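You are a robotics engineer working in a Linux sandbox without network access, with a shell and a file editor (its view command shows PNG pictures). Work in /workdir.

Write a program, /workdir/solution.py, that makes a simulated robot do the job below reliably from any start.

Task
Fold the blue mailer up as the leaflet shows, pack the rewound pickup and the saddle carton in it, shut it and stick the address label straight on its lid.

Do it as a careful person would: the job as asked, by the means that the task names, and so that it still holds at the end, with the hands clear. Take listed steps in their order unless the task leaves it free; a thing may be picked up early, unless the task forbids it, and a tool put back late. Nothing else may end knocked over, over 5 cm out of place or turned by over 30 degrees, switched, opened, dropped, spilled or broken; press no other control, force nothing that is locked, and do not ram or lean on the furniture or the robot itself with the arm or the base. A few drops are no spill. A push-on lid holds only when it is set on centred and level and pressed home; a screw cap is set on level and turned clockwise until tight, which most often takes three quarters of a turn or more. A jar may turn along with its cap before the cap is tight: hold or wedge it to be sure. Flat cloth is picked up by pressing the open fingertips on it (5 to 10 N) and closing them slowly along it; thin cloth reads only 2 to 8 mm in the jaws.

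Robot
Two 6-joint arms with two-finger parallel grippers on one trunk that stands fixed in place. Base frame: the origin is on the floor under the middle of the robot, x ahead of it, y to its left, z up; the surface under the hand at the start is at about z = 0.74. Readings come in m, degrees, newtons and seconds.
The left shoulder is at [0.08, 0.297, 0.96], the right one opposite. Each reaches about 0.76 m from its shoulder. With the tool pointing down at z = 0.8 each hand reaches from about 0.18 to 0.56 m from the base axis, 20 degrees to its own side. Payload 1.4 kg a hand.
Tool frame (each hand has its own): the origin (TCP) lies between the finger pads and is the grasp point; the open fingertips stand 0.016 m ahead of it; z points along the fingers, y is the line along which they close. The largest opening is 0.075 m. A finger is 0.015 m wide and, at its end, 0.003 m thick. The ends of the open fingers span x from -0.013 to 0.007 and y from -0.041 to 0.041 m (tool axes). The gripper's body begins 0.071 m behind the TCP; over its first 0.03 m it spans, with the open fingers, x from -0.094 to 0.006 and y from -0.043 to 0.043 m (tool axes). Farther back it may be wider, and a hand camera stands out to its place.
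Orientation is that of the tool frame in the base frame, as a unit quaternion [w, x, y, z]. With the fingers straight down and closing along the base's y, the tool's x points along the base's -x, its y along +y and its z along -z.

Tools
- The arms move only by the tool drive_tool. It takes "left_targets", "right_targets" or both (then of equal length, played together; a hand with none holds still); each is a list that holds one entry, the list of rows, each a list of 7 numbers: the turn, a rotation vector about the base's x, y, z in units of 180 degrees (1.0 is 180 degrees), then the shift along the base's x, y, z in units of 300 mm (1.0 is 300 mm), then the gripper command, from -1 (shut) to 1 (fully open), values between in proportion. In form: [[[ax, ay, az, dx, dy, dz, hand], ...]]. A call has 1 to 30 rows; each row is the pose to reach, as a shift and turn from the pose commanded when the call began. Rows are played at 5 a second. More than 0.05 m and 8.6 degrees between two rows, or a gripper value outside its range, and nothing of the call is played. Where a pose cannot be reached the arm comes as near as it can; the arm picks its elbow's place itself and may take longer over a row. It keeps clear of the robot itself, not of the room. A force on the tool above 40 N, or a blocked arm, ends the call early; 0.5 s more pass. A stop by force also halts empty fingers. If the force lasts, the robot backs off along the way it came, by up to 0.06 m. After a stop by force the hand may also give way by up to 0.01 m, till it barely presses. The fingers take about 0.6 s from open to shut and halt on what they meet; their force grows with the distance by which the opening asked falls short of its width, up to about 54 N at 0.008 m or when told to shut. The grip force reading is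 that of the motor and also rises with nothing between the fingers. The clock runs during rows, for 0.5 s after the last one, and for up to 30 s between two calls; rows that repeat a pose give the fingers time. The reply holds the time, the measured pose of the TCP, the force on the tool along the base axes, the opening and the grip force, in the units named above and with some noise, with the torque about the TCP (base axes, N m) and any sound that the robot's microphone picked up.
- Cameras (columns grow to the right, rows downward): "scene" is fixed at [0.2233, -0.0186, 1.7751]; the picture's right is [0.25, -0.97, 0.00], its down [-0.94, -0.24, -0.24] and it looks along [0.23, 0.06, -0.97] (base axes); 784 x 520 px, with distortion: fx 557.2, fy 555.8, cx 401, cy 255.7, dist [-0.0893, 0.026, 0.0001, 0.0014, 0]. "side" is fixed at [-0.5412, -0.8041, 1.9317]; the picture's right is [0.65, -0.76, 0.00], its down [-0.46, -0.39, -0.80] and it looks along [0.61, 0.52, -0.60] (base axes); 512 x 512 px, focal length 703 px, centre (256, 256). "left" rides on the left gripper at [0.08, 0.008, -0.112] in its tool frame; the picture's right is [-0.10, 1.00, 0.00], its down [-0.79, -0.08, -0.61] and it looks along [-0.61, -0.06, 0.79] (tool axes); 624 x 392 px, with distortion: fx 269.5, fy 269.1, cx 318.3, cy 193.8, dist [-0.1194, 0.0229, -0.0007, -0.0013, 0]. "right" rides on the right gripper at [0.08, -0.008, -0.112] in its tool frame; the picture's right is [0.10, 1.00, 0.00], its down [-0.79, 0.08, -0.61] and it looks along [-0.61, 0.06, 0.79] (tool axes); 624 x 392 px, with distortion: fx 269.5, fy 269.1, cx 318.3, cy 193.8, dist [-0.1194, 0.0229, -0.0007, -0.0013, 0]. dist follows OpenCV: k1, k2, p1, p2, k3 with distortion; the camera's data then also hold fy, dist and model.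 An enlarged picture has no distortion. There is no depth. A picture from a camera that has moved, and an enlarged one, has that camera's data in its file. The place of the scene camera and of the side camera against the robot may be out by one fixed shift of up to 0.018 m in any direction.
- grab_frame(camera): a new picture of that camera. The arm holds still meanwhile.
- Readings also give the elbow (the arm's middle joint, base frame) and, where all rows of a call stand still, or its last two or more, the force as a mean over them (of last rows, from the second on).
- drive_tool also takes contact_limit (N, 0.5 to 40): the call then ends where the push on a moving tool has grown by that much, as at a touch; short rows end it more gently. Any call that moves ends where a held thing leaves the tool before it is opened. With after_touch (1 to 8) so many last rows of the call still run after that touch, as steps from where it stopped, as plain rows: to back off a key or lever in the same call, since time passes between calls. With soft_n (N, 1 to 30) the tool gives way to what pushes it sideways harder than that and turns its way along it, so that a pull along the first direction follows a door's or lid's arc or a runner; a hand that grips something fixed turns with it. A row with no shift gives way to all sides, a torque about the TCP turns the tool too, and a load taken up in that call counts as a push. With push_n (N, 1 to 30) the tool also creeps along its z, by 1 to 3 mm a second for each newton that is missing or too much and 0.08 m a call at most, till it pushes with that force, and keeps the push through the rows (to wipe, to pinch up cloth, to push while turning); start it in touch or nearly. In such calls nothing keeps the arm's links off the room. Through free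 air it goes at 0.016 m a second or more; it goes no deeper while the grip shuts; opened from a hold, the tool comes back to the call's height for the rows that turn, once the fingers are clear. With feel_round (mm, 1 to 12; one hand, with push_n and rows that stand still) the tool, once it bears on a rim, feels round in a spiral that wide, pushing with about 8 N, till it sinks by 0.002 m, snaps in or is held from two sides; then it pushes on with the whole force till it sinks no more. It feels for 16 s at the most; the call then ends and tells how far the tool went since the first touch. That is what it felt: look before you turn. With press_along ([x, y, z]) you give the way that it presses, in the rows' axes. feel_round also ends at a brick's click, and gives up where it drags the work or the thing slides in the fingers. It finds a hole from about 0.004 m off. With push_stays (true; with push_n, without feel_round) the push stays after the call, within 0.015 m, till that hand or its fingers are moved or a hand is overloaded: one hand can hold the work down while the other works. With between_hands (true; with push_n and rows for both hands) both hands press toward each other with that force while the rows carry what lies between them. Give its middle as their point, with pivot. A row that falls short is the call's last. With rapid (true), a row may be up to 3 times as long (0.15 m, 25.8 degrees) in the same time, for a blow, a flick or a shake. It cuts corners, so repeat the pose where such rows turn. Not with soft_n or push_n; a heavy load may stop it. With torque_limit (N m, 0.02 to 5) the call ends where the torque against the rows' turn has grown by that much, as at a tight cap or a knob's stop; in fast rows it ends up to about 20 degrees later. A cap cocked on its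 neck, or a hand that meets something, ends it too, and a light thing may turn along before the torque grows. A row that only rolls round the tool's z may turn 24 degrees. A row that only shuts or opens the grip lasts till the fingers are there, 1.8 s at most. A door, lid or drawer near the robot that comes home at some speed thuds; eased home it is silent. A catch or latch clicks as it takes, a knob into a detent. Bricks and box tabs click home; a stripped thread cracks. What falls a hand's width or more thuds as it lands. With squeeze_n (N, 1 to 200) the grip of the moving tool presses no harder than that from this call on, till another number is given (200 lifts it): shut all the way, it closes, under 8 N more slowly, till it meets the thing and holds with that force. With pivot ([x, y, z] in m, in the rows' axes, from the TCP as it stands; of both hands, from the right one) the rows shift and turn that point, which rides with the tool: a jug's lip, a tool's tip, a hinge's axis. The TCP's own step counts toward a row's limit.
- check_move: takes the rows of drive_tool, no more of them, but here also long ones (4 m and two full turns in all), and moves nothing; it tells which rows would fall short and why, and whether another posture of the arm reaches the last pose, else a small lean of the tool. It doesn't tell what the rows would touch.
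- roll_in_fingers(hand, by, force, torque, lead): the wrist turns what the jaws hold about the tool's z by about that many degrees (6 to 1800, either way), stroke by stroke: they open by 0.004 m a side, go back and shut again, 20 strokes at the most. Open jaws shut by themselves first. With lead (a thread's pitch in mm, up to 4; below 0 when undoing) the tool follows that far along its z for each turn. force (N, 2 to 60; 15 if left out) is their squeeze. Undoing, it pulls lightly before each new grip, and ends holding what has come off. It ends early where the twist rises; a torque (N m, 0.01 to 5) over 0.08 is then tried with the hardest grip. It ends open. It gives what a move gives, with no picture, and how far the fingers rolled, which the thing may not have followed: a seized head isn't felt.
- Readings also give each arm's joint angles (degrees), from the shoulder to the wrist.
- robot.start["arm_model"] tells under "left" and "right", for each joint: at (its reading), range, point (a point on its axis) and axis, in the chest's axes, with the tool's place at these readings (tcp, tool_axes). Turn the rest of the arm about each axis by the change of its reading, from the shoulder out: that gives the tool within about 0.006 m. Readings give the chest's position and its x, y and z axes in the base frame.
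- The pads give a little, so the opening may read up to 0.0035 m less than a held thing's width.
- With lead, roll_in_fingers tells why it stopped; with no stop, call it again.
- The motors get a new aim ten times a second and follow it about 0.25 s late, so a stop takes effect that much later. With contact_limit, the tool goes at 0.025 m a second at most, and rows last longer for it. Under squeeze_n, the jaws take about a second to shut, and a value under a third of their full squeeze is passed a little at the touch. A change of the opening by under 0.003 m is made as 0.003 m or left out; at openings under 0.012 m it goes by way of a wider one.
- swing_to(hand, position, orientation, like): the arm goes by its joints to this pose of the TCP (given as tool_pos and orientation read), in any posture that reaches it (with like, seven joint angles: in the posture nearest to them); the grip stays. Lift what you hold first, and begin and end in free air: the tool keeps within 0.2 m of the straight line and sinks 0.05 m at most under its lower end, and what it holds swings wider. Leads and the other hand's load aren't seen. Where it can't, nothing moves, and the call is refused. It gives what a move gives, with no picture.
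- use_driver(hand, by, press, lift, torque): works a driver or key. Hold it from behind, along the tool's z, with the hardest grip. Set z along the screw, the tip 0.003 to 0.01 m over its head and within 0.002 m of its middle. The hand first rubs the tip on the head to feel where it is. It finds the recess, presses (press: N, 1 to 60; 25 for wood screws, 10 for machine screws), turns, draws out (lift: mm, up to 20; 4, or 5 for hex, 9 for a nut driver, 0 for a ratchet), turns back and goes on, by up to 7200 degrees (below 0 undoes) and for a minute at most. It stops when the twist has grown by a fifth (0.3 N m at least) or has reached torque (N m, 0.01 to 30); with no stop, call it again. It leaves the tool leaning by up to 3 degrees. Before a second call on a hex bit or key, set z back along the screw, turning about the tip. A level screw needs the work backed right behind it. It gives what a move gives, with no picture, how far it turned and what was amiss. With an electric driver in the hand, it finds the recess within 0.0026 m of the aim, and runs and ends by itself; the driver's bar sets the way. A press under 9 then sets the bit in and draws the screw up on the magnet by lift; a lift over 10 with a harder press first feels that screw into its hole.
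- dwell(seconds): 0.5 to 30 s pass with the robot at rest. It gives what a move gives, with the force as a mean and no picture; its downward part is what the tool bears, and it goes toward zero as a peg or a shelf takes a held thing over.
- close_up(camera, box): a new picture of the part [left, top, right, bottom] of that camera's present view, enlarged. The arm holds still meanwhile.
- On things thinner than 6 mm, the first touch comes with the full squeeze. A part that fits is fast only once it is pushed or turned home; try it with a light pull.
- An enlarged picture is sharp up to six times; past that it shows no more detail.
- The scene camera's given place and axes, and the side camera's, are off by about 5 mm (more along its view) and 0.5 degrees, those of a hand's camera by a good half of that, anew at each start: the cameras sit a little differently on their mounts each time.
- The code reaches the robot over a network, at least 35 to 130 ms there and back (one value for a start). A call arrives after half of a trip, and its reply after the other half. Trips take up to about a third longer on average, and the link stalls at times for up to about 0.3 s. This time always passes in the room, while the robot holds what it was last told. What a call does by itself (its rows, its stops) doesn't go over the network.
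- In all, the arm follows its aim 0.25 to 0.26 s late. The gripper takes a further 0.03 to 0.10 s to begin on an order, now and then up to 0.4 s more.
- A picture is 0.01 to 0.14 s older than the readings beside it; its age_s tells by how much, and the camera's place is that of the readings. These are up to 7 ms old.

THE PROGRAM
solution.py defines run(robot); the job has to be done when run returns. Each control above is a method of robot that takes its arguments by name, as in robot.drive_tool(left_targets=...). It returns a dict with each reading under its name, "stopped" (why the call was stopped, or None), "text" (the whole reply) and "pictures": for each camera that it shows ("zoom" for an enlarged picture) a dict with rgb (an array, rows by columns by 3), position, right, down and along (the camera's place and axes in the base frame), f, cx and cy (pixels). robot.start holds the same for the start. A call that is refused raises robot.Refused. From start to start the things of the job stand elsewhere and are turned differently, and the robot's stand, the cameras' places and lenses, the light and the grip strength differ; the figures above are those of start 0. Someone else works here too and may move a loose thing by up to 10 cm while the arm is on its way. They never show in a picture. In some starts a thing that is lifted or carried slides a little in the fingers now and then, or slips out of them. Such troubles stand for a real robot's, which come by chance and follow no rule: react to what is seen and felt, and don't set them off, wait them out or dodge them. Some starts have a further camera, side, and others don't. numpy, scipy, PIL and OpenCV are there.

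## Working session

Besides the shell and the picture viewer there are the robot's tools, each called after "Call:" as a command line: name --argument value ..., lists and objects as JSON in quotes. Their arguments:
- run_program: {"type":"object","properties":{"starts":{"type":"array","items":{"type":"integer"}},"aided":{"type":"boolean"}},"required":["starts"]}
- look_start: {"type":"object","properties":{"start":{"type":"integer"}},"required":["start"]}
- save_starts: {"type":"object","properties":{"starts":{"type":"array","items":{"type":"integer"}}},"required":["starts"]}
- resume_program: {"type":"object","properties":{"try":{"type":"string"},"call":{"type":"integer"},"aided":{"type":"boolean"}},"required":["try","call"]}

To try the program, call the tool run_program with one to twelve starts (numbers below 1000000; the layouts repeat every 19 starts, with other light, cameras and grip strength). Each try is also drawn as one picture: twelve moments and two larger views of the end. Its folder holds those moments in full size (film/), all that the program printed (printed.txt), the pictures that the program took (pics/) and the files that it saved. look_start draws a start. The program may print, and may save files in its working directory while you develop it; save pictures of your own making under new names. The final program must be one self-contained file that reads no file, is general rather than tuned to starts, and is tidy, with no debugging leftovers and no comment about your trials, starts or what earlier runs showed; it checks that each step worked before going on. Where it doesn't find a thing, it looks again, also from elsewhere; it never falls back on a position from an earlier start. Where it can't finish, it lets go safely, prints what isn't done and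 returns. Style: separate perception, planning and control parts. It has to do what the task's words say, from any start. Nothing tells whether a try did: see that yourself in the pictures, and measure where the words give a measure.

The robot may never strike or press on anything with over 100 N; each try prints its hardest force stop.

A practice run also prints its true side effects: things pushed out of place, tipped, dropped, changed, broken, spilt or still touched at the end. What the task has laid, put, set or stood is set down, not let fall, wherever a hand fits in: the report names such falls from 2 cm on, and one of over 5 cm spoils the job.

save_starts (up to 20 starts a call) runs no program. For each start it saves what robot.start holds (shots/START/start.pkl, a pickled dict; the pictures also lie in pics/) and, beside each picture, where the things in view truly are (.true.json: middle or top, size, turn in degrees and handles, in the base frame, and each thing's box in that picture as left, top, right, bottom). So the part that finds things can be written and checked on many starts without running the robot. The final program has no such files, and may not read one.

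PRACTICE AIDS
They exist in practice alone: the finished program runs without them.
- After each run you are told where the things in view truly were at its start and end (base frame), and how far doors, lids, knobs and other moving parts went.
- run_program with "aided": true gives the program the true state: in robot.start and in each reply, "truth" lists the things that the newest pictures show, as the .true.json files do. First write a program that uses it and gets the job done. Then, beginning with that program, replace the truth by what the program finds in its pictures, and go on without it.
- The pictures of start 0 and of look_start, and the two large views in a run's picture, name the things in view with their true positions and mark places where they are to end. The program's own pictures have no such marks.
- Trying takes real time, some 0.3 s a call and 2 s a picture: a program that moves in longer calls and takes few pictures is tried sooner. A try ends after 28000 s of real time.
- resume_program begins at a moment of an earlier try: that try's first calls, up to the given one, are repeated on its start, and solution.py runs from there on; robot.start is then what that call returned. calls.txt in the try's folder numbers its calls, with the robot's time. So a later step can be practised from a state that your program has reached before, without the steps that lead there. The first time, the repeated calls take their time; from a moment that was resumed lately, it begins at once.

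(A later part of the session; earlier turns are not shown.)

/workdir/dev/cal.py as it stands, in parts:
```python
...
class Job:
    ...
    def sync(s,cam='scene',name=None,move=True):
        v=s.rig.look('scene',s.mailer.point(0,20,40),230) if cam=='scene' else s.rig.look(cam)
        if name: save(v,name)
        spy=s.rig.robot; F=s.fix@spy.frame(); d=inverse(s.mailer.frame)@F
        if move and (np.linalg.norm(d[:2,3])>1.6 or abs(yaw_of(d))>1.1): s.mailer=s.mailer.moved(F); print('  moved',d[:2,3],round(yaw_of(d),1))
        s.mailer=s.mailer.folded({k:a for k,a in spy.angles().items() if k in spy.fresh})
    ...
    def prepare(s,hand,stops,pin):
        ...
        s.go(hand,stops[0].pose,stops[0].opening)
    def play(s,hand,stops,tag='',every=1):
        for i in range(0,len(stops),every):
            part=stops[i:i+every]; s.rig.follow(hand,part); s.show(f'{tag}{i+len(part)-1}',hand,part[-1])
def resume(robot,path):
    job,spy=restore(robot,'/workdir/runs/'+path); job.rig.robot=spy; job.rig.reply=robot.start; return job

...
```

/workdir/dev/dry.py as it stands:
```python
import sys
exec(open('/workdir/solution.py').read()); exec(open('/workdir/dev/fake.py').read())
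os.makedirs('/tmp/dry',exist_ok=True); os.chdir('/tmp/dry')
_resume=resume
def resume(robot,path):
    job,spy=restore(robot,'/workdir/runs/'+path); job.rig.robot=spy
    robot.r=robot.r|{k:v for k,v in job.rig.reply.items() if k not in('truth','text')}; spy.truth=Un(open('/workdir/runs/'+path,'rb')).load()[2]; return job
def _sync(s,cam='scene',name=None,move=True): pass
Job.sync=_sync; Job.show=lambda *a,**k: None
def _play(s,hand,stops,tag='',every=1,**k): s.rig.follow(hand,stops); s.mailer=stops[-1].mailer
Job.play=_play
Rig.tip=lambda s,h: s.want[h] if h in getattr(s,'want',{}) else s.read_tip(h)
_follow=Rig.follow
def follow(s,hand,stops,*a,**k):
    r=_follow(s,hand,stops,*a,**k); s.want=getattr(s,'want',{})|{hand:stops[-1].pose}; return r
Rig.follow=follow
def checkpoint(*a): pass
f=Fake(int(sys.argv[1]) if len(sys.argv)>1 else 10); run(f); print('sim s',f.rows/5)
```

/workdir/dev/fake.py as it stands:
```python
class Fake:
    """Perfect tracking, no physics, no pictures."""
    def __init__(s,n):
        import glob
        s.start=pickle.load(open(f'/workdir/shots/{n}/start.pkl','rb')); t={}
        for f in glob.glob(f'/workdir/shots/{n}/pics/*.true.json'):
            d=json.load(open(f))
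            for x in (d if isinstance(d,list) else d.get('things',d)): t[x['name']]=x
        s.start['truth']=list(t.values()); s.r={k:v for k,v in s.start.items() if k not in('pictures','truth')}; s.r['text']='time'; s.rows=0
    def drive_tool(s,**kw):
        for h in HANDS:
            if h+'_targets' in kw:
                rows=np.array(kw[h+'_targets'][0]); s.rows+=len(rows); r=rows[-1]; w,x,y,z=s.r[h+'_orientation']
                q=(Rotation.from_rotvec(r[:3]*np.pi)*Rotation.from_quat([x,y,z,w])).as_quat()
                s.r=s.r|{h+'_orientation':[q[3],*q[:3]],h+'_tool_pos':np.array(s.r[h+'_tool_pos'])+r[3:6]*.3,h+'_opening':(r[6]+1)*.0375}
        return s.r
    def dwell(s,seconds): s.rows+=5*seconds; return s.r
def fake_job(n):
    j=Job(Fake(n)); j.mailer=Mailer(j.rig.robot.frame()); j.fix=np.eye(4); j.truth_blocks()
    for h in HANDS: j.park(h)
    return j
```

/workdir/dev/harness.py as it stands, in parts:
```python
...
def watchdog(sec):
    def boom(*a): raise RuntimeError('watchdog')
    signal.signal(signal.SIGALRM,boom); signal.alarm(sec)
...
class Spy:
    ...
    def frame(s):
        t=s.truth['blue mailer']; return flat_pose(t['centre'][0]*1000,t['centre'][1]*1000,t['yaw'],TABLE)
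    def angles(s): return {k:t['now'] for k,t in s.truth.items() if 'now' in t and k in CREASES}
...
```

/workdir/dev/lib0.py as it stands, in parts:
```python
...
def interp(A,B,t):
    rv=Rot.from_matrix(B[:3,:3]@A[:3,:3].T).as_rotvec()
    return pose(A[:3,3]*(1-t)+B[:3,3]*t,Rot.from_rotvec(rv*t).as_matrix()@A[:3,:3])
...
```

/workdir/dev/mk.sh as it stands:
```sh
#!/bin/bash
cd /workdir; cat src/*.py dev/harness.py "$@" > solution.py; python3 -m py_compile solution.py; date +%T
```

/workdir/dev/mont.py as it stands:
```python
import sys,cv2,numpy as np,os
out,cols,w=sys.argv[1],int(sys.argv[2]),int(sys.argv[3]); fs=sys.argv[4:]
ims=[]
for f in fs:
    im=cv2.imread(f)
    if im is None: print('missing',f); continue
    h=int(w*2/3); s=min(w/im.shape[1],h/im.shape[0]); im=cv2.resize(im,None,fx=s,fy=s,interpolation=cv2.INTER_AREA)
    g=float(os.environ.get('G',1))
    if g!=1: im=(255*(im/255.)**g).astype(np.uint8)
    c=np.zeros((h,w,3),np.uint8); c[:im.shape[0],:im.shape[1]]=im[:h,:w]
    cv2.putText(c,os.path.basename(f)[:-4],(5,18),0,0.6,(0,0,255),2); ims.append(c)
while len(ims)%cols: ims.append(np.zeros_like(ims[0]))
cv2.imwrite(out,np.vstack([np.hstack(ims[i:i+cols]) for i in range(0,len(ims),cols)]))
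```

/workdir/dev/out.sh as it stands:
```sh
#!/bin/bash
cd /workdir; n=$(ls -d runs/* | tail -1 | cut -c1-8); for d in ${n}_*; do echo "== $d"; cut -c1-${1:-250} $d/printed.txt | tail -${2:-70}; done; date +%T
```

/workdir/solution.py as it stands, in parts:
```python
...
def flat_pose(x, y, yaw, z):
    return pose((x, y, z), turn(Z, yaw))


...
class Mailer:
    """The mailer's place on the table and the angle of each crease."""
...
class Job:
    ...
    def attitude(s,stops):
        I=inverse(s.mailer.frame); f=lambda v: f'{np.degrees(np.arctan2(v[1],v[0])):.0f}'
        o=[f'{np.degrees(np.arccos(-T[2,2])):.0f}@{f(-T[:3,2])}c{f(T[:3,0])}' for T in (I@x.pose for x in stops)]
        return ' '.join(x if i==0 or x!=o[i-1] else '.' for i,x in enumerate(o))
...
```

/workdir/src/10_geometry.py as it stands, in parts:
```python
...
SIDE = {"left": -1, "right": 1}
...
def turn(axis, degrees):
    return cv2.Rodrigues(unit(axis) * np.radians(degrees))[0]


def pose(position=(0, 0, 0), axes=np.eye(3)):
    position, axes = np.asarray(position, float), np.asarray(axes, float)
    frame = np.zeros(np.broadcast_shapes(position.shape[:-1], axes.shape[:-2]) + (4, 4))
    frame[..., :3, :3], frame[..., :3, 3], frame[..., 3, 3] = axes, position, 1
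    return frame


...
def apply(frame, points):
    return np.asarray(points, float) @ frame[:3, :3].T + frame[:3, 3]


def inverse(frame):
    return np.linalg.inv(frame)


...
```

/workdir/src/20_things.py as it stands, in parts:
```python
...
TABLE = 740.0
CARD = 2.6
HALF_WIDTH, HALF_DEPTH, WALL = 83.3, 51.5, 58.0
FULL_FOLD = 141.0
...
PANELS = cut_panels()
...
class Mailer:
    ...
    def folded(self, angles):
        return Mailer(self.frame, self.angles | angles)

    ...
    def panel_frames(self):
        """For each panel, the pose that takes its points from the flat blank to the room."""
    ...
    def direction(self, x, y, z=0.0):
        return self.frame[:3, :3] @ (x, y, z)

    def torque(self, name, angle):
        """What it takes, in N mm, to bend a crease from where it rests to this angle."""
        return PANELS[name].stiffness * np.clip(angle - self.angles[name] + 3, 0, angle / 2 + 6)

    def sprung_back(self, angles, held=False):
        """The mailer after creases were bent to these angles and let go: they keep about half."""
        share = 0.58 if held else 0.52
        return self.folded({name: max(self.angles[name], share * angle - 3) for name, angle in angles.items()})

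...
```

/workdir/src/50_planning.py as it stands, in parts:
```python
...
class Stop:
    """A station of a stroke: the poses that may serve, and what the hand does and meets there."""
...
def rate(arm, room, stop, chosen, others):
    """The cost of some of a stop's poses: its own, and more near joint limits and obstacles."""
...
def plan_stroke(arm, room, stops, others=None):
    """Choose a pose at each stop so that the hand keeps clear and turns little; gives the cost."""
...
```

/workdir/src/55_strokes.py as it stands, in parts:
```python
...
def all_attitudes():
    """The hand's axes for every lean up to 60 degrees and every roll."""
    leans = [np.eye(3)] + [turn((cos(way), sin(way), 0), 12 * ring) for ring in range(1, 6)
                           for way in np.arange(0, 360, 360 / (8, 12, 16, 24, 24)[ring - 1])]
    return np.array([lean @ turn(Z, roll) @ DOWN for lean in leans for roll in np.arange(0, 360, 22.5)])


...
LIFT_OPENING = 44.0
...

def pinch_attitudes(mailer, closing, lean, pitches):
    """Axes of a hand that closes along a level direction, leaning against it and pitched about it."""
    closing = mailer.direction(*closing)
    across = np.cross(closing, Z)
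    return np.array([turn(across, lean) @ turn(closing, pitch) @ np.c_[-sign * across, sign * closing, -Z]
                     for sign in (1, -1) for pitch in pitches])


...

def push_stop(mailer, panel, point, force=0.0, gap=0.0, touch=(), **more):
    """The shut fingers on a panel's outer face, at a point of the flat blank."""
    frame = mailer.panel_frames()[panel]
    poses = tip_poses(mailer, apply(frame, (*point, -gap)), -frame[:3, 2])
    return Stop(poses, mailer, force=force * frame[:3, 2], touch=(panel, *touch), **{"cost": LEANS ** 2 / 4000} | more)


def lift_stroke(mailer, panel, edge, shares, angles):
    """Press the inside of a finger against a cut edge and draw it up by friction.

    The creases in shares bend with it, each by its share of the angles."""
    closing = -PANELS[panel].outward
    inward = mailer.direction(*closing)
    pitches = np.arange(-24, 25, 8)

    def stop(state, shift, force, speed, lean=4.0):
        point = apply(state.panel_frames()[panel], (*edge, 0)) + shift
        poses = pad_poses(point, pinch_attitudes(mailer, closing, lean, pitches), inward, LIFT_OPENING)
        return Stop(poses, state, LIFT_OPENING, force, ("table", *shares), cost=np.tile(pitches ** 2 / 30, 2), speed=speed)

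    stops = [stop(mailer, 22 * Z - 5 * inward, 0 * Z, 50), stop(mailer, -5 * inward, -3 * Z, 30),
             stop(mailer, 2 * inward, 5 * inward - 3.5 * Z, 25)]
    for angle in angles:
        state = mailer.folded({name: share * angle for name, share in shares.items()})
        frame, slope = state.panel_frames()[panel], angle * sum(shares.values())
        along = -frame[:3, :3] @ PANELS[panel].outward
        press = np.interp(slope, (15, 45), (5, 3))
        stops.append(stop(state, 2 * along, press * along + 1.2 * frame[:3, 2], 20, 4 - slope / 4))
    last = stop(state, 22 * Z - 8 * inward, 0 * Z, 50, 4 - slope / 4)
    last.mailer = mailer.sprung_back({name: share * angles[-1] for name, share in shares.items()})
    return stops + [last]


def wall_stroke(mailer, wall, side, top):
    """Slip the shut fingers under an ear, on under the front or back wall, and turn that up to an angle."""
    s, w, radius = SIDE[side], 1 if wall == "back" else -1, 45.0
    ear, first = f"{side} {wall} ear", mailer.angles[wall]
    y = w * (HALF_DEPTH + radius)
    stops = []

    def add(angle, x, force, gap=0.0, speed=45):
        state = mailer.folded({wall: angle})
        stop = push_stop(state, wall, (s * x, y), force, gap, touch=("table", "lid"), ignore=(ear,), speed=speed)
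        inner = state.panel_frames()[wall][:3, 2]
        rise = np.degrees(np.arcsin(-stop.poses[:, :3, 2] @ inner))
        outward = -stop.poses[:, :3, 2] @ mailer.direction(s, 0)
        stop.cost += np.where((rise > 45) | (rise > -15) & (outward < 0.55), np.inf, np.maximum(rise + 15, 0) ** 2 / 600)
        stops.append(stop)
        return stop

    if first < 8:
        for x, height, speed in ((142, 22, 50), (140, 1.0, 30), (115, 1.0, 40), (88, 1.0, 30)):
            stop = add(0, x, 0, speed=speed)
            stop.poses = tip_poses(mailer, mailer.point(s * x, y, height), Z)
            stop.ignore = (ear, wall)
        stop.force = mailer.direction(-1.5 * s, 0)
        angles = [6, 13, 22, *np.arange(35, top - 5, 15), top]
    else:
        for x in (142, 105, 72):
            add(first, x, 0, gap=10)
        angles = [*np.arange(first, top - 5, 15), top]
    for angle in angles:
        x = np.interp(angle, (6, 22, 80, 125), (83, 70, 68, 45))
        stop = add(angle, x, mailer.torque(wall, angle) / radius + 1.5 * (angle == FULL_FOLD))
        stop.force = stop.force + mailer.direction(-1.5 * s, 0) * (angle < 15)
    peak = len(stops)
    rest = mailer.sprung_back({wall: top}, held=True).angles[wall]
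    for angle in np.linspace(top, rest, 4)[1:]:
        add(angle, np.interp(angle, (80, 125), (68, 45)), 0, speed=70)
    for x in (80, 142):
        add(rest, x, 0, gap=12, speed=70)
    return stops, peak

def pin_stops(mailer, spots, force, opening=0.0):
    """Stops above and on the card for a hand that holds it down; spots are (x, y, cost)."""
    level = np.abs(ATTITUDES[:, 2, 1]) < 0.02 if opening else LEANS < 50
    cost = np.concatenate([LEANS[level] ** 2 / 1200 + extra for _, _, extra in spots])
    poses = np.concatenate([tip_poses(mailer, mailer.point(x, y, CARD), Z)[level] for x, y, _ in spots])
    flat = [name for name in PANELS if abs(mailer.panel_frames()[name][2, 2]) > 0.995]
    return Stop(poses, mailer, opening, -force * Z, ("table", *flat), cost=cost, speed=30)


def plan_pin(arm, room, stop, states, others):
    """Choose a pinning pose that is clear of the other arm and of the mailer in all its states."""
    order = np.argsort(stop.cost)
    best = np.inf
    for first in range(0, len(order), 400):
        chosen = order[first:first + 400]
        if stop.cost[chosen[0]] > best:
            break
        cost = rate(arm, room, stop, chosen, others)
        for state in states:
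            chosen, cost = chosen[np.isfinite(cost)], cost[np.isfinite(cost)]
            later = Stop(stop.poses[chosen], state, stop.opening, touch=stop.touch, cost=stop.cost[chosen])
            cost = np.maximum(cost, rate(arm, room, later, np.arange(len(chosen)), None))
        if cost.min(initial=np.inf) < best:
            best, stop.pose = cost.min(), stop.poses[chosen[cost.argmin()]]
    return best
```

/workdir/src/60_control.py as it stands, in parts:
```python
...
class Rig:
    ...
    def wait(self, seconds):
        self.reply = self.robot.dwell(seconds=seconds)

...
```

```bash
cd /workdir; python3 - <<'E'
s=open('src/55_strokes.py').read()
a=s.index('def pinch_attitudes'); b=s.index('def push_stop')
s=s[:a]+'''def grip_axes(panel, slope, slant, sign):
    """Axes, in the flat blank's frame, of a hand that meets a panel's free edge.

    The fingers close across a plane that rises from the crease at the slope, and slant within that plane."""
    back = turn(Z, slant) @ PANELS[panel].outward
    return turn(PANELS[panel].axis, slope) @ np.c_[np.cross(back, sign * Z), sign * Z, -back]


def grip_pose(mailer, panel, tip, slant, sign):
    """The fingers on both faces of a panel, their tips at a point of the flat blank."""
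    return mailer.panel_frames()[panel] @ pose((*tip, CARD / 2), grip_axes(panel, 0, slant, sign))


'''+s[b:]
a=s.index('def lift_stroke'); b=s.index('def wall_stroke')
s=s[:a]+'''def scoop_stroke(mailer, panel, edge, tip, shares, slope, slant, sign):
    """Press a finger's pad against a cut edge, draw it up by friction, slide under it and grip the panel.

    The creases in shares bend, each by its share, until the panel has the slope."""
    inward = mailer.direction(*-PANELS[panel].outward)
    first = sum(mailer.angles[name] for name in shares)

    def bent(angle):
        return mailer.folded({name: mailer.angles[name] + share * (angle - first) for name, share in shares.items()})

    def stop(state, point, lean, slant, force=0 * Z, speed=25, opening=LIFT_OPENING, shift=0 * Z):
        axes = mailer.frame[:3, :3] @ grip_axes(panel, 90 - lean, slant, sign)
        at = apply(state.panel_frames()[panel], (*point, 0)) + shift + sign * axes[:, 1] * opening / 2
        return Stop(pose(at, axes), state, opening, force, ("table", *shares), speed=speed)

    below = -min(apply(mailer.panel_frames()[panel], (*edge, 0))[2] - TABLE, 5) * Z
    down = -3.5 * Z * (below[2] > -4)
    stops = [stop(mailer, edge, 4, 0, shift=22 * Z - 6 * inward, speed=50),
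             stop(mailer, edge, 4, 0, down, shift=below - 6 * inward),
             stop(mailer, edge, 4, 0, down + 4.5 * inward, shift=below + 2 * inward)]
    for part, lean, slanted, press in ((0.12, 0, 0, 4.5), (0.3, 0.04, 0.55, 4), (0.5, 0.25, 1, 3.5), (0.7, 0.55, 1, 3),
                                       (0.85, 0.8, 1, 2.5), (1, 1, 1, 2)):
        stops.append(stop(bent(first + part * (slope - first)), edge, 4 + lean * (86 - slope), slanted * slant,
                          press * inward + 1.2 * Z, shift=below + 2 * inward))
    state = bent(slope)
    stops.append(stop(state, tip, 90 - slope, slant, opening=16, speed=30))
    stops[-1].ignore = (panel,)
    return stops + [Stop(grip_pose(state, panel, tip, slant, sign), state, 0, touch=("table", *shares), ignore=(panel,), speed=25)]


def raise_stroke(mailer, wall, side, top, slope, slant, sign):
    """Scoop up an ear, turn its wall up by it, and let go again."""
    s, w, ear = SIDE[side], 1 if wall == "back" else -1, f"{side} {wall} ear"
    tip, slant = (s * 97, w * 78), slant * s * w
    stops = scoop_stroke(mailer, ear, (s * 127.5, w * 76), tip, {ear: 1}, slope, slant, sign)
    bends = np.arange(0, 51, 10)

    def stop(angle, bends, opening=0.0, back=0.0):
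        poses = [grip_pose(mailer.folded({wall: angle, ear: bend}), ear, tip, slant, sign) @ pose(-back * Z) for bend in bends]
        return Stop(poses, mailer.folded({wall: angle}), opening, touch=("table", wall), ignore=(ear,), cost=bends ** 2 / 2500, speed=45)

    stops += [stop(angle, bends) for angle in np.linspace(mailer.angles[wall], top, 7)[1:]]
    peak = len(stops)
    rested = mailer.sprung_back({wall: top}, held=True).sprung_back({ear: slope})
    rest = rested.angles[wall]
    stops += [stop(angle, bends) for angle in np.linspace(top, rest, 4)[1:]]
    stops += [stop(rest, bends[2:4], 20, back) for back in (0, 25, 50)]
    stops[-1].mailer = rested
    return stops, peak


'''+s[b:]
a=s.index('def wall_stroke'); b=s.index('def pin_stops')
s=s[:a]+'''def wall_stroke(mailer, wall, side, top):
    """Bring the shut fingers behind the raised front or back wall and push it over to an angle."""
    s, w, radius = SIDE[side], 1 if wall == "back" else -1, 49.0
    ear, first = f"{side} {wall} ear", mailer.angles[wall]
    stops = []

    def add(angle, x, force, gap=0.0, speed=45):
        state = mailer.folded({wall: angle})
        stop = push_stop(state, wall, (s * x, w * (HALF_DEPTH + radius)), force, gap, touch=("table", "lid"), ignore=(ear,), speed=speed)
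        rise = np.degrees(np.arcsin(-stop.poses[:, :3, 2] @ state.panel_frames()[wall][:3, 2]))
        outward = -stop.poses[:, :3, 2] @ mailer.direction(s, 0)
        stop.cost += np.where((rise > 25) | (rise > -15) & (outward < 0.55), np.inf, np.maximum(rise + 15, 0) ** 2 / 600)
        stops.append(stop)

    def place(angle):
        return np.interp(angle, (45, 75), (68, 30))

    for x in (142, 105, place(first)):
        add(first, x, 0, gap=9)
    for angle in (*np.arange(first, top - 5, 14), top):
        add(angle, place(angle), mailer.torque(wall, angle) / radius + 1.5 * (angle == FULL_FOLD))
    peak = len(stops)
    rest = mailer.sprung_back({wall: top}, held=True).angles[wall]
    for angle in np.linspace(top, rest, 4)[1:]:
        add(angle, place(angle), 0, speed=70)
    for x in (place(rest), 142):
        add(rest, x, 0, gap=14, speed=70)
    return stops, peak


'''+s[b:]
open('src/55_strokes.py','w').write(s)
s=open('dev/cal.py').read()
s=s.replace("    def play(s,","""    def best(s,hand,options):
        arm=s.rig.arms[hand]; got=[(plan_stroke(arm,s.room,st[0])+c,k,st) for k,c,st in options]
        print('options',' '.join(f'{k}:{c:.1f}' for c,k,_ in got if np.isfinite(c))); return min(got,key=lambda g:g[0])[2]
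    def play(s,""")
open('dev/cal.py','w').write(s)
E
cat > dev/e15.py <<'E'
def run(robot):
    watchdog(900)
    j=resume(robot,'017_start10/ck_cal.pkl'); rig=j.rig; spy=rig.robot
    j.sync(); h='right'; s=SIDE[h]
    pin=pin_stops(j.mailer,[(-s*x,y,abs(x-10)/30+abs(y)/30) for x in (10,35,50) for y in (-15,0)],18)
    st,peak=j.best(h,[((top,sl,al,sg),(80-top)/5+abs(sl-42)/10,raise_stroke(j.mailer,'back',h,top,sl,al,sg)) for top in (65,80) for sl in (42,50) for al in (15,22,30) for sg in (1,-1)])
    j.prepare(h,st,pin); j.sync(h); rig.follow(h,st[1:4]); j.play(h,st[4:11],'scoop'); j.sync(h,'a'); j.play(h,st[11:peak],'turn',2); j.sync(h,'b',move=False); rig.wait(10); j.play(h,st[peak:],'out',3); j.sync(h,'c')
    checkpoint(j,j.rig,'raised')
    pin=pin_stops(j.mailer,[(-s*x,y,abs(x-95)/20+abs(y+10)/30) for x in (100,115,130) for y in (-25,-10)],22)
    st,peak=wall_stroke(j.mailer,'back',h,141)
    j.prepare(h,st,pin); j.sync(h,'d'); j.play(h,st[1:peak],'wall'); j.sync(h,'e',move=False); j.rig.wait(15); j.play(h,st[peak:],'out',2); j.sync('scene','f')
    checkpoint(j,j.rig,'back')
E
dev/mk.sh dev/cal.py dev/e15.py; timeout 100 python3 dev/dry.py 2>&1 | tail -18
```

```text
21:02:39
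options 
stop 8: n 1 joints ok 0 (best 1)
stop 20: n 2 joints ok 2 (best 23) room ok 0 (best -12.7) feeder:-13(back 139)
stop 21: n 2 joints ok 2 (best 24) room ok 0 (best -20.8) feeder:-21(back 104)
stop 22: n 2 joints ok 1 (best 21) room ok 0 (best -14.3) feeder:-14(back 138)
Traceback (most recent call last):
  File "/workdir/dev/dry.py", line 18, in <module>
    f=Fake(int(sys.argv[1]) if len(sys.argv)>1 else 10); run(f); print('sim s',f.rows/5)
                                                         ~~~^^^
  File "<string>", line 1164, in run
  File "<string>", line 1127, in prepare
Trouble: no stroke
```

```bash
cd /workdir; sed -i "s/h='right'/h='left'/" dev/e15.py; dev/mk.sh dev/cal.py dev/e15.py; timeout 100 python3 dev/dry.py 2>&1 | tail -18
```

```text
21:02:50
options (65, 42, 15, -1):4.0 (65, 42, 22, -1):4.4 (65, 50, 15, -1):4.8
plan 0.2s cost 1.0 4@180c-90 . . . 10@125c-91 21@134c-94 32@150c-97 42@157c-100 50@160c-101 . . 58@169c-103 57@176c-103 57@-177c-104 58@-170c-106 55@-155c-106 57@-138c-106 55@-154c-106 58@-169c-106 57@-176c-104 65@178c-106 . . | pin 0.1 [10. -0.  4.] 12@-45c1
stop 2: n 80 joints ok 42 (best 38) room ok 0 (best -5.1) back:-1(back 12) left wing:-5(back 36)
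stop 4: n 144 joints ok 56 (best 39) room ok 0 (best -7.4) back:-1(back 19) left wing:-7(back 36)
Traceback (most recent call last):
  File "/workdir/dev/dry.py", line 18, in <module>
    f=Fake(int(sys.argv[1]) if len(sys.argv)>1 else 10); run(f); print('sim s',f.rows/5)
                                                         ~~~^^^
  File "<string>", line 1168, in run
  File "<string>", line 1127, in prepare
Trouble: no stroke
```

```bash
cd /workdir; python3 - <<'E'
s=open('src/55_strokes.py').read()
s=s.replace('''    s, w, radius = SIDE[side], 1 if wall == "back" else -1, 49.0
''','''    s, w = SIDE[side], 1 if wall == "back" else -1
''')
s=s.replace('''w * (HALF_DEPTH + radius)), force, gap, touch=("table", "lid"), ignore''','''w * (HALF_DEPTH + radius(angle))), force, gap, touch=("table", "lid", f"{side} wing"), ignore''')
s=s.replace('''        return np.interp(angle, (45, 75), (68, 30))
''','''        return np.interp(angle, (50, 85), (70, 35))

    def radius(angle):
        return np.interp(angle, (40, 80), (40, 48))
''').replace("angle) / radius +","angle) / radius(angle) +")
open('src/55_strokes.py','w').write(s)
E
dev/mk.sh dev/cal.py dev/e15.py; timeout 100 python3 dev/dry.py 2>&1 | tail -18
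```

```text
21:03:02
options (65, 42, 15, -1):4.0 (65, 42, 22, -1):4.4 (65, 50, 15, -1):4.8
plan 0.1s cost 1.0 4@180c-90 . . . 10@125c-91 21@134c-94 32@150c-97 42@157c-100 50@160c-101 . . 58@169c-103 57@176c-103 57@-177c-104 58@-170c-106 55@-155c-106 57@-138c-106 55@-154c-106 58@-169c-106 57@-176c-104 65@178c-106 . . | pin 0.1 [10. -0.  4.] 12@-45c1
Traceback (most recent call last):
  File "/workdir/dev/dry.py", line 18, in <module>
    f=Fake(int(sys.argv[1]) if len(sys.argv)>1 else 10); run(f); print('sim s',f.rows/5)
                                                         ~~~^^^
  File "<string>", line 1171, in run
  File "<string>", line 1130, in prepare
Trouble: no stroke
```

```bash
cd /workdir; python3 - <<'E'
s=open('dev/cal.py').read()
s+='''    for n in range(1,len(stops)+1):
        if not np.isfinite(plan_stroke(arm,room,stops[:n],others)): print('dies at',n-1); break
    I=inverse(stops[0].mailer.frame); f=lambda v: f'{np.degrees(np.arctan2(v[1],v[0])):.0f}'
    for k in (max(n-2,0),n-1):
        st=stops[k]; c=rate(arm,room,st,np.arange(len(st.cost)),others); o=np.argsort(c)[:8]
        print(k,np.isfinite(c).sum(),[f'{np.degrees(np.arccos(-T[2,2])):.0f}@{f(-T[:3,2])}c{f(T[:3,0])}:{x:.1f}' for T,x in zip(I@st.poses[o],c[o])])
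'''
open('dev/cal.py','w').write(s)
E
dev/mk.sh dev/cal.py dev/e15.py; timeout 100 python3 dev/dry.py 2>&1 | tail -12 | head -4
```

```text
21:03:14
options (65, 42, 15, -1):4.0 (65, 42, 22, -1):4.4 (65, 50, 15, -1):4.8
plan 0.1s cost 1.0 4@180c-90 . . . 10@125c-91 21@134c-94 32@150c-97 42@157c-100 50@160c-101 . . 58@169c-103 57@176c-103 57@-177c-104 58@-170c-106 55@-155c-106 57@-138c-106 55@-154c-106 58@-169c-106 57@-176c-104 65@178c-106 . . | pin 0.1 [10. -0.  4.] 12@-45c1
dies at 5
4 4 ['60@180c117:4.4', '60@180c102:4.9', '60@180c-78:6.7', '60@180c140:7.5', '60@-120c-14:inf', '60@-120c3:inf', '60@-120c32:inf', '60@-120c75:inf']
```

```bash
cd /workdir; python3 - <<'E'
s=open('src/55_strokes.py').read()
s=s.replace("up to 60 degrees","up to 72 degrees").replace("for ring in range(1, 6)","for ring in range(1, 7)").replace("(8, 12, 16, 24, 24)","(8, 12, 18, 24, 36, 36)")
s=s.replace("(50, 85), (70, 35)","(60, 100), (71, 40)")
open('src/55_strokes.py','w').write(s)
E
dev/mk.sh dev/cal.py dev/e15.py; timeout 100 python3 dev/dry.py 2>&1 | tail -13 | head -6
```

```text
21:03:25
options (65, 42, 15, -1):4.0 (65, 42, 22, -1):4.4 (65, 50, 15, -1):4.8
plan 0.1s cost 1.0 4@180c-90 . . . 10@125c-91 21@134c-94 32@150c-97 42@157c-100 50@160c-101 . . 58@169c-103 57@176c-103 57@-177c-104 58@-170c-106 55@-155c-106 57@-138c-106 55@-154c-106 58@-169c-106 57@-176c-104 65@178c-106 . . | pin 0.1 [10. -0.  4.] 12@-45c1
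dies at 7
6 39 ['48@150c-79:1.4', '48@150c-115:1.4', '48@150c-99:1.4', '60@150c-116:1.4', '60@150c-104:1.4', '60@150c-87:1.4', '60@150c-128:1.6', '60@140c-161:1.8']
7 65 ['48@135c-45:0.8', '48@135c-77:0.8', '48@135c-13:0.8', '36@150c-114:0.9', '36@150c-95:0.9', '36@150c-73:0.9', '36@130c-17:0.9', '48@150c-115:1.0']
Traceback (most recent call last):
```

```bash
cd /workdir; cat > /tmp/t.py <<'E'
exec(open('/workdir/solution.py').read()); exec(open('/workdir/dev/fake.py').read())
j=fake_job(10); j.room.blocks={}
f=lambda v: f'{np.degrees(np.arctan2(v[1],v[0])):.0f}'
for x,y,yaw in [(332,-138,-83),(320,0,-90)]:
  j.mailer=Mailer(flat_pose(x,y,yaw,TABLE),{'back':35,'left back ear':19}); I=inverse(j.mailer.frame)
  st,peak=wall_stroke(j.mailer,'back','left',141); arm=j.rig.arms['left']
  for k,s in enumerate(st[:peak]):
    c=rate(arm,j.room,s,np.arange(len(s.cost)),None); o=np.argsort(c)[:7]
    print(k,round(s.mailer.angles['back']),np.isfinite(c).sum(),' '.join(f'{np.degrees(np.arccos(-T[2,2])):.0f}@{f(-T[:3,2])}c{f(T[:3,0])}:{x:.1f}' for T,x in zip(I@s.poses[o],c[o]) if np.isfinite(x)))
  print(plan_stroke(arm,j.room,st), j.attitude(st))
E
timeout 500 python3 /tmp/t.py
```

```text
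0 35 26 60@150c-128:1.9 60@150c-141:2.0 60@150c-116:2.0 60@160c-111:2.3 60@160c-123:2.3 60@140c-145:2.5 48@150c-169:2.6
1 35 17 60@150c-116:2.3 48@150c128:2.8 60@170c98:2.9 60@160c-111:2.9 60@170c-95:3.3 60@180c-90:3.5 60@180c102:3.5
2 35 3 60@170c98:6.7 60@180c102:7.3 60@180c117:8.8
3 35 12 72@180c97:4.3 72@170c83:4.9 60@170c98:4.9 72@180c-90:6.6 60@180c117:7.3 60@180c102:7.3 60@180c-78:8.2
4 49 16 72@160c-111:3.4 72@180c-90:3.9 72@180c97:4.1 60@180c117:4.3 72@170c83:4.5 60@180c102:4.8 72@180c90:4.9
5 63 29 60@150c-104:1.9 60@160c-85:2.5 72@160c-118:3.0 72@160c-111:3.0 48@150c-79:3.0 72@170c-97:3.1 72@170c-104:3.1
6 77 39 48@150c-79:1.4 48@150c-115:1.4 48@150c-99:1.4 60@150c-116:1.4 60@150c-104:1.4 60@150c-87:1.4 60@150c-128:1.5
7 91 66 48@135c-77:0.8 48@135c-45:0.8 48@135c-13:0.8 36@150c-114:0.9 36@150c-95:0.9 48@150c-115:1.0 48@150c-99:1.0
8 105 106 24@120c-44:0.3 36@130c-71:0.4 36@130c-44:0.4 24@150c-113:0.4 24@150c-134:0.5 24@150c-155:0.5 36@150c-95:0.5
9 119 162 12@135c-45:0.2 24@120c-44:0.2 24@150c-113:0.2 24@150c-134:0.2 24@150c-155:0.2 24@150c-46:0.3 24@150c-178:0.3
10 133 227 12@135c-113:0.0 12@135c-91:0.0 12@135c-68:0.0 12@135c-45:0.0 0@-180c-45:0.1 12@135c-179:0.1 12@180c-112:0.1
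11 141 266 0@-180c-68:0.0 0@-180c-90:0.0 0@-180c-45:0.0 12@135c-113:0.0 12@135c-91:0.0 12@135c-68:0.0 12@135c-45:0.0
inf 0@-180c-180 . . . . . . . . . . . . . . . .
0 35 17 60@160c-111:2.3 60@160c-123:2.3 48@150c-169:2.6 48@150c-115:2.6 60@170c-119:2.8 60@170c-106:2.8 48@150c-99:2.9
1 35 11 60@160c-111:2.9 60@170c-95:3.3 60@180c-90:3.5 60@170c-106:3.7 60@180c-102:3.7 60@170c-119:3.8 48@150c-99:3.9
2 35 1 60@180c117:9.1
3 35 6 60@180c117:7.7 72@180c-90:7.8 60@180c-78:8.2 60@180c-117:8.7 72@-170c-83:10.3 72@-170c104:12.0
4 49 10 72@160c-111:3.7 60@180c117:4.6 72@180c-90:5.1 72@-170c-83:5.3 72@-170c104:6.6 60@180c-78:6.7 60@180c140:6.9
5 63 21 60@150c-104:2.3 60@160c-85:2.5 48@150c-79:3.0 72@160c-111:3.4 72@160c-118:3.5 72@-170c112:4.7 72@170c-97:4.7
6 77 35 48@150c-79:1.4 48@150c-115:1.4 48@150c-99:1.4 60@150c-87:1.4 60@150c-104:1.5 60@150c-116:1.5 60@150c-128:1.5
7 91 74 24@120c-115:0.7 24@120c-136:0.7 36@130c-17:0.7 36@130c-154:0.8 48@135c-13:0.8 36@130c-96:0.8 36@150c-114:0.9
8 105 133 24@120c-115:0.3 24@120c-136:0.3 24@120c-44:0.3 24@120c-157:0.3 24@120c-20:0.3 24@120c-178:0.4 36@130c-96:0.4
9 119 210 12@90c-44:0.1 12@90c-136:0.1 12@90c-158:0.1 12@90c-22:0.1 12@135c-135:0.1 12@135c-45:0.2 24@120c-92:0.2
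10 133 299 12@90c-113:0.0 12@90c-67:0.0 12@90c-90:0.0 12@90c-136:0.0 12@90c-44:0.0 0@-180c-113:0.0 12@90c-22:0.0
11 141 352 0@-180c-113:0.0 0@-180c-68:0.0 0@-180c-90:0.0 0@-180c-135:0.0 0@-180c-45:0.0 0@-180c-158:0.0 0@-180c180:0.0
inf 0@-180c180 . . . . . . . . . . . . . . . .
```

```bash
cd /workdir; python3 - <<'E'
s=open('src/55_strokes.py').read()
s=s.replace('''    for x in (142, 105, place(first)):
        add(first, x, 0, gap=9)
    for angle in (*np.arange(first, top - 5, 14), top):''','''    for x, gap, angle in ((142, 8, first), (105, 8, first), (74, 9 - max(45 - first, 0) / 2, max(first, 45))):
        add(angle, x, 0, gap)
    for angle in (*np.arange(angle + 8, top - 5, 14), top):''')
open('src/55_strokes.py','w').write(s)
E
dev/mk.sh dev/cal.py dev/e15.py; timeout 100 python3 dev/dry.py 2>&1 | tail -13 | head -6
```

```text
21:03:55
options (65, 42, 15, -1):4.0 (65, 42, 22, -1):4.4 (65, 50, 15, -1):4.8
plan 0.1s cost 1.0 4@180c-90 . . . 10@125c-91 21@134c-94 32@150c-97 42@157c-100 50@160c-101 . . 58@169c-103 57@176c-103 57@-177c-104 58@-170c-106 55@-155c-106 57@-138c-106 55@-154c-106 58@-169c-106 57@-176c-104 65@178c-106 . . | pin 0.1 [10. -0.  4.] 12@-45c1
Traceback (most recent call last):
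  File "/workdir/dev/dry.py", line 18, in <module>
    f=Fake(int(sys.argv[1]) if len(sys.argv)>1 else 10); run(f); print('sim s',f.rows/5)
                                                         ~~~^^^
```

```bash
cd /workdir; timeout 100 python3 dev/dry.py 2>&1 | tail -6; cat > /tmp/t2.py <<'E'
exec(open('/workdir/solution.py').read()); exec(open('/workdir/dev/fake.py').read())
j=fake_job(10); j.room.blocks={}
j.mailer=Mailer(flat_pose(332,-138,-83,TABLE),{'back':35,'left back ear':19})
st,peak=wall_stroke(j.mailer,'back','left',141); arm=j.rig.arms['left']; print(plan_stroke(arm,j.room,st), j.attitude(st))
E
python3 /tmp/t2.py
```

```text
                                                         ~~~^^^
  File "<string>", line 1177, in run
  File "<string>", line 1132, in prepare
  File "<string>", line 900, in plan_pin
  File "<string>", line 605, in __init__
IndexError: index 0 is out of bounds for axis 0 with size 0
1.5694840749104817 60@150c-116 . 72@160c-111 . 60@150c-116 48@150c-115 36@150c-114 . . . . . 48@150c-115 . .
```

```bash
cd /workdir; python3 - <<'E'
s=open('src/55_strokes.py').read()
s=s.replace('''            chosen, cost = chosen[np.isfinite(cost)], cost[np.isfinite(cost)]
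            later = Stop(stop.poses[chosen], state, stop.opening, touch=stop.touch, cost=stop.cost[chosen])
            cost = np.maximum(cost, rate(arm, room, later, np.arange(len(chosen)), None))
''','''            chosen, cost = chosen[np.isfinite(cost)], cost[np.isfinite(cost)]
            later = Stop(stop.poses, state, stop.opening, touch=stop.touch, cost=stop.cost)
            cost = np.maximum(cost, rate(arm, room, later, chosen, None))
''')
open('src/55_strokes.py','w').write(s)
E
sed -i 's/for x in (100,115,130) for y in (-25,-10)\],22/for x in (100,115,135,155,175) for y in (-35,-10)],22/' dev/e15.py; dev/mk.sh dev/cal.py dev/e15.py; timeout 100 python3 dev/dry.py 2>&1 | tail -6
```

```text
21:04:15
options (65, 42, 15, -1):4.0 (65, 42, 22, -1):4.4 (65, 50, 15, -1):4.8
plan 0.1s cost 1.0 4@180c-90 . . . 10@125c-91 21@134c-94 32@150c-97 42@157c-100 50@160c-101 . . 58@169c-103 57@176c-103 57@-177c-104 58@-170c-106 55@-155c-106 57@-138c-106 55@-154c-106 58@-169c-106 57@-176c-104 65@178c-106 . . | pin 0.1 [10. -0.  4.] 12@-45c1
plan 0.4s cost 1.6 60@150c-116 . 72@160c-111 . 60@150c-116 48@150c-115 36@150c-114 . . . . . 48@150c-115 . . | pin 2.2 [100.  -10.    6.6] 36@-30c159
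sim s 73.0
```

Call:
resume_program --try "017_start10" --call 31 --aided true

```text
start 10: the program crashed; ended at 115 s after 22 calls; force stops 0; side effects: ret box is still touched; picture: runs/022_start10/film.png
truly, at the start (base frame, m): blue mailer middle [0.341, -0.142, 0.741], turned -83.0 degrees; rewound pickup middle [0.349, 0.169, 0.748], turned 118.0 degrees; blue mailer inside top [0.345, -0.142, 0.743], turned -83.0 degrees; saddle carton middle [0.472, 0.221, 0.748], turned 7.0 degrees; address label middle [0.416, -0.404, 0.815], turned -108.0 degrees; blue mailer right wall top middle [0.358, -0.286, 0.741], turned to -0.0 degrees (shut 90.0, open 0.0); blue mailer right inner wall middle [0.362, -0.317, 0.741], turned to -0.0 degrees (shut 90.0, open 0.0); blue mailer right outer wall middle [0.355, -0.254, 0.741], turned to -0.0 degrees (shut 90.0, open 0.0); blue mailer right back ear middle [0.432, -0.234, 0.741], turned to 0.0 degrees (shut 90.0, open 0.0); blue mailer right front ear middle [0.275, -0.253, 0.741], turned to -0.0 degrees (shut 90.0, open 0.0); label feeder middle [0.457, -0.417, 0.777], turned -108.0 degrees; blue mailer left inner wall middle [0.32, 0.033, 0.741], turned to -0.0 degrees (shut 90.0, open 0.0); blue mailer left wall top middle [0.324, 0.002, 0.741], turned to -0.0 degrees (shut 90.0, open 0.0); blue mailer right lid wing middle [0.511, -0.216, 0.741], turned to 0.0 degrees (shut 90.0, open 0.0); blue mailer back wall middle [0.421, -0.133, 0.741], turned to -0.0 degrees (shut 90.0, open 0.0); blue mailer front wall middle [0.262, -0.152, 0.741], turned to 0.0 degrees (shut 90.0, open 0.0)
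truly, at the end (base frame, m): blue mailer middle [0.341, -0.142, 0.741], turned -83.0 degrees; rewound pickup middle [0.349, 0.169, 0.748], turned 118.0 degrees; blue mailer inside top [0.345, -0.142, 0.743], turned -83.0 degrees; saddle carton middle [0.472, 0.221, 0.748], turned 7.0 degrees; address label middle [0.416, -0.404, 0.815], turned -108.0 degrees; blue mailer left back ear middle [0.408, -0.031, 0.744], turned to 6.8 degrees (shut 90.0, open 0.0); blue mailer front wall middle [0.262, -0.152, 0.741], turned to 0.0 degrees (shut 90.0, open 0.0); blue mailer left wall top middle [0.324, 0.002, 0.742], turned to -0.0 degrees (shut 90.0, open 0.0); blue mailer back wall middle [0.421, -0.133, 0.741], turned to 0.0 degrees (shut 90.0, open 0.0); blue mailer left inner wall middle [0.321, 0.033, 0.742], turned to -0.0 degrees (shut 90.0, open 0.0); blue mailer left outer wall middle [0.328, -0.03, 0.741], turned to 0.0 degrees (shut 90.0, open 0.0); blue mailer right outer wall middle [0.355, -0.254, 0.741], turned to 0.0 degrees (shut 90.0, open 0.0); blue mailer right front ear middle [0.275, -0.253, 0.742], turned to 0.0 degrees (shut 90.0, open 0.0); blue mailer left lid wing middle [0.489, -0.031, 0.742], turned to -0.0 degrees (shut 90.0, open 0.0); blue mailer right back ear middle [0.432, -0.235, 0.741], turned to 0.0 degrees (shut 90.0, open 0.0); blue mailer right wall top middle [0.358, -0.286, 0.742], turned to -0.0 degrees (shut 90.0, open 0.0)
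truly, parts that move: blue mailer right wall top turns from 90 (shut) to 0 (open) degrees: -0 at the start, -0 to -0 on the way, -0 at the end; blue mailer right inner wall turns from 90 (shut) to 0 (open) degrees: -0 at the start, -0 to -0 on the way, -0 at the end; blue mailer right outer wall turns from 90 (shut) to 0 (open) degrees: -0 at the start, -0 to -0 on the way, 0 at the end; blue mailer right back ear turns from 90 (shut) to 0 (open) degrees: 0 at the start, 0 to 0 on the way, 0 at the end; blue mailer right front ear turns from 90 (shut) to 0 (open) degrees: -0 at the start, -0 to -0 on the way, 0 at the end; blue mailer left inner wall turns from 90 (shut) to 0 (open) degrees: -0 at the start, -0 to -0 on the way, -0 at the end; blue mailer left wall top turns from 90 (shut) to 0 (open) degrees: -0 at the start, -0 to -0 on the way, -0 at the end; blue mailer right lid wing turns from 90 (shut) to 0 (open) degrees: 0 at the start, 0 to 0 on the way, 0 at the end
.4 (65, 50, 15, -1):4.8
plan 0.1s cost 1.0 4@180c-90 . . . 10@125c-91 21@134c-94 32@150c-97 42@157c-100 50@160c-101 . . 58@169c-103 57@176c-103 57@-177c-104 58@-170c-106 55@-155c-106 57@-138c-106 55@-154c-106 58@-169c-106 57@-176c-104 65@178c-106 . . | pin 0.1 [10. -0.  4.] 12@-45c1
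[34] pin   r[11 -5 2] e[0.6 -5. -2.1] F[1.2 -1.2 17.7] M[0 0]y0t0 
[38] scoop0 l[-97 76 20] e[5.6 0.5 7. ] F[0.6 3.7 0. ] M[0 0]y0t0 lbe=21
[39] scoop1 l[-83 79 32] e[18.2 2.8 9.4] F[2.1 2.8 0.7] M[0 0]y0t0 lbe=7
[40] scoop2 l[-85 76 42] e[15.8 0.1 8.4] F[1.3 2.5 -0.1] M[0 0]y0t0 lbe=7
[41] scoop3 l[-89 76 49] e[10.8 0.4 7.4] F[2.5 3.1 -0.7] M[0 0]y0t0 lbe=7
[42] scoop4 l[-92 76 56] e[7.8 -0.1 7.2] F[1.4 2.4 -1.1] M[0 0]y0t0 lbe=7
[43] scoop5 l[-89 78 20] e[-1.1 -0.3 2.3] F[-1. -1.9 0.4] M[0 0]y0t0 lbe=7
[44] scoop6 l[-92 79 17] e[1.1 1.2 4.1] F[0.2 0.5 0.9] M[0 0]y0t0 lbe=7
[46] turn1  l[-95 74 16] e[-0.6 0.6 -2.7] F[0.7 1.6 -1.1] M[0 0]y0t0 
[47] turn3  l[-97 66 23] e[-1.8 0.7 -2.5] F[0.4 2.1 -0.7] M[0 0]y0t0 
[48] turn5  l[-91 51 28] e[-0.1 0.3 -2.8] F[0.8 0.9 -0.9] M[0 0]y0t0 
[51] out2  l[-93 68 25] e[1.3 -0.2 1.7] F[-0.5 -1.9 1.5] M[0 0]y0t0 
[52] out5  l[-140  71  40] e[1.2 -0.1 -2.2] F[1.4 1.7 -2.7] M[0 0]y0t0 
CHECKPOINT raised call 53
stop 0: n 176 joints ok 57 (best 22) room ok 0 (best -26.3) rewound pickup:-5(back 138) table:-26(back 104)
stop 1: n 176 joints ok 66 (best 26) room ok 0 (best -26.3) left wing:-6(back 47) rewound pickup:-16(back 138) table:-26(back 104)
dies at 0
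0 0 ['0@-180c180:inf', '0@-180c-158:inf', '0@-180c-135:inf', '0@-180c-112:inf', '0@-180c-90:inf', '0@-180c-68:inf', '0@-180c-45:inf', '0@-180c-23:inf']
0 0 ['0@-180c180:inf', '0@-180c-158:inf', '0@-180c-135:inf', '0@-180c-112:inf', '0@-180c-90:inf', '0@-180c-68:inf', '0@-180c-45:inf', '0@-180c-23:inf']
Traceback (most recent call last):
  File "solution.py", line 1177, in run
    j.prepare(h,st,pin); j.sync(h,'d'); j.play(h,st[1:peak],'wall'); j.sync(h,'e',move=False); j.rig.wait(15); j.play(h,st[peak:],'out',2); j.sync('scene','f')
    ~~~~~~~~~^^^^^^^^^^
  File "solution.py", line 1130, in prepare
    if not np.isfinite(c): why(arm,s.room,stops); raise Trouble('no stroke')
                                                  ^^^^^^^^^^^^^^^^^^^^^^^^^^
<run_path>.Trouble: no stroke
```

```bash
cd /workdir; dev/out.sh 150 100 | head -14; d=$(ls -d runs/* | tail -1); G=0.7 python3 dev/mont.py dev/v.png 3 480 $d/[a-f].jpg
```

```text
== runs/022_start10
options (65, 42, 15, -1):4.0 (65, 42, 22, -1):4.4 (65, 50, 15, -1):4.8
plan 0.1s cost 1.0 4@180c-90 . . . 10@125c-91 21@134c-94 32@150c-97 42@157c-100 50@160c-101 . . 58@169c-103 57@176c-103 57@-177c-104 58@-170c-106 55@-
[34] pin   r[11 -5 2] e[0.6 -5. -2.1] F[1.2 -1.2 17.7] M[0 0]y0t0 
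[38] scoop0 l[-97 76 20] e[5.6 0.5 7. ] F[0.6 3.7 0. ] M[0 0]y0t0 lbe=21
[39] scoop1 l[-83 79 32] e[18.2 2.8 9.4] F[2.1 2.8 0.7] M[0 0]y0t0 lbe=7
[40] scoop2 l[-85 76 42] e[15.8 0.1 8.4] F[1.3 2.5 -0.1] M[0 0]y0t0 lbe=7
[41] scoop3 l[-89 76 49] e[10.8 0.4 7.4] F[2.5 3.1 -0.7] M[0 0]y0t0 lbe=7
[42] scoop4 l[-92 76 56] e[7.8 -0.1 7.2] F[1.4 2.4 -1.1] M[0 0]y0t0 lbe=7
[43] scoop5 l[-89 78 20] e[-1.1 -0.3 2.3] F[-1. -1.9 0.4] M[0 0]y0t0 lbe=7
[44] scoop6 l[-92 79 17] e[1.1 1.2 4.1] F[0.2 0.5 0.9] M[0 0]y0t0 lbe=7
[46] turn1  l[-95 74 16] e[-0.6 0.6 -2.7] F[0.7 1.6 -1.1] M[0 0]y0t0 
[47] turn3  l[-97 66 23] e[-1.8 0.7 -2.5] F[0.4 2.1 -0.7] M[0 0]y0t0 
[48] turn5  l[-91 51 28] e[-0.1 0.3 -2.8] F[0.8 0.9 -0.9] M[0 0]y0t0 
```

View /workdir/dev/v.png

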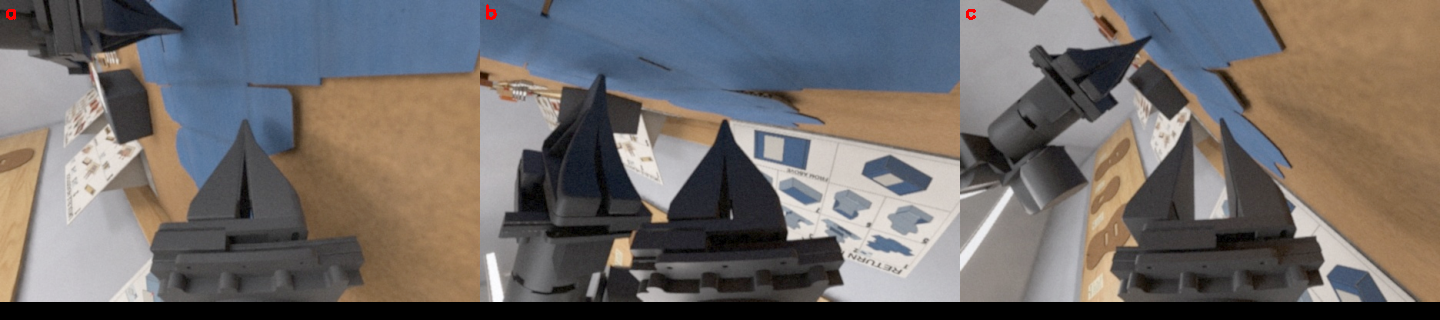

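```bash
cd /workdir; python3 - <<'E'
s=open('src/55_strokes.py').read()
a=s.index('    for part, lean, slanted, press in'); b=s.index('    state = bent(slope)')
s=s[:a]+'''    for angle, lean, pitched, press in ((5, 0, 0, 4), (9, 0, 0.5, 4), (12, 0.05, 1, 4), (0.5 * slope, 0.3, 1, 3.5),
                                        (0.7 * slope, 0.6, 1, 3), (0.85 * slope, 0.85, 1, 3), (slope, 1, 1, 2.5)):
        state = bent(max(angle, first))
        frame = state.panel_frames()[panel]
        along = -frame[:3, :3] @ PANELS[panel].outward
        stops.append(stop(state, edge, 4 + lean * (86 - slope), pitched * pitch, press * along + 1.5 * frame[:3, 2],
                          20, shift=below + 2.5 * along))
'''+s[b:]
s=s.replace("slope, slant, sign):\n    \"\"\"Press a finger","slope, pitch, slant, sign):\n    \"\"\"Press a finger").replace("{ear: 1}, slope, slant, sign)","{ear: 1}, slope, pitch * s * w, slant, sign)").replace("top, slope, slant, sign)","top, slope, pitch, slant, sign)")
open('src/55_strokes.py','w').write(s)
s=open('dev/e15.py').read()
s=s.replace("((top,sl,al,sg),(80-top)/5+abs(sl-42)/10,raise_stroke(j.mailer,'back',h,top,sl,al,sg)) for top","((top,sl,p,al,sg),(80-top)/5+abs(sl-42)/10,raise_stroke(j.mailer,'back',h,top,sl,p,al,sg)) for p in (27,-27) for top").replace("st[4:11]","st[4:12]").replace("st[11:peak]","st[12:peak]")
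open('dev/e15.py','w').write(s)
E
dev/mk.sh dev/cal.py dev/e15.py; timeout 100 python3 dev/dry.py 2>&1 | tail -12
```

```text
21:05:52
stop 22: n 2 joints ok 0 (best -34)
stop 23: n 2 joints ok 0 (best -37)
dies at 0
0 0 ['4@180c90:inf']
0 0 ['4@180c90:inf']
Traceback (most recent call last):
  File "/workdir/dev/dry.py", line 18, in <module>
    f=Fake(int(sys.argv[1]) if len(sys.argv)>1 else 10); run(f); print('sim s',f.rows/5)
                                                         ~~~^^^
  File "<string>", line 1176, in run
  File "<string>", line 1133, in prepare
Trouble: no stroke
```

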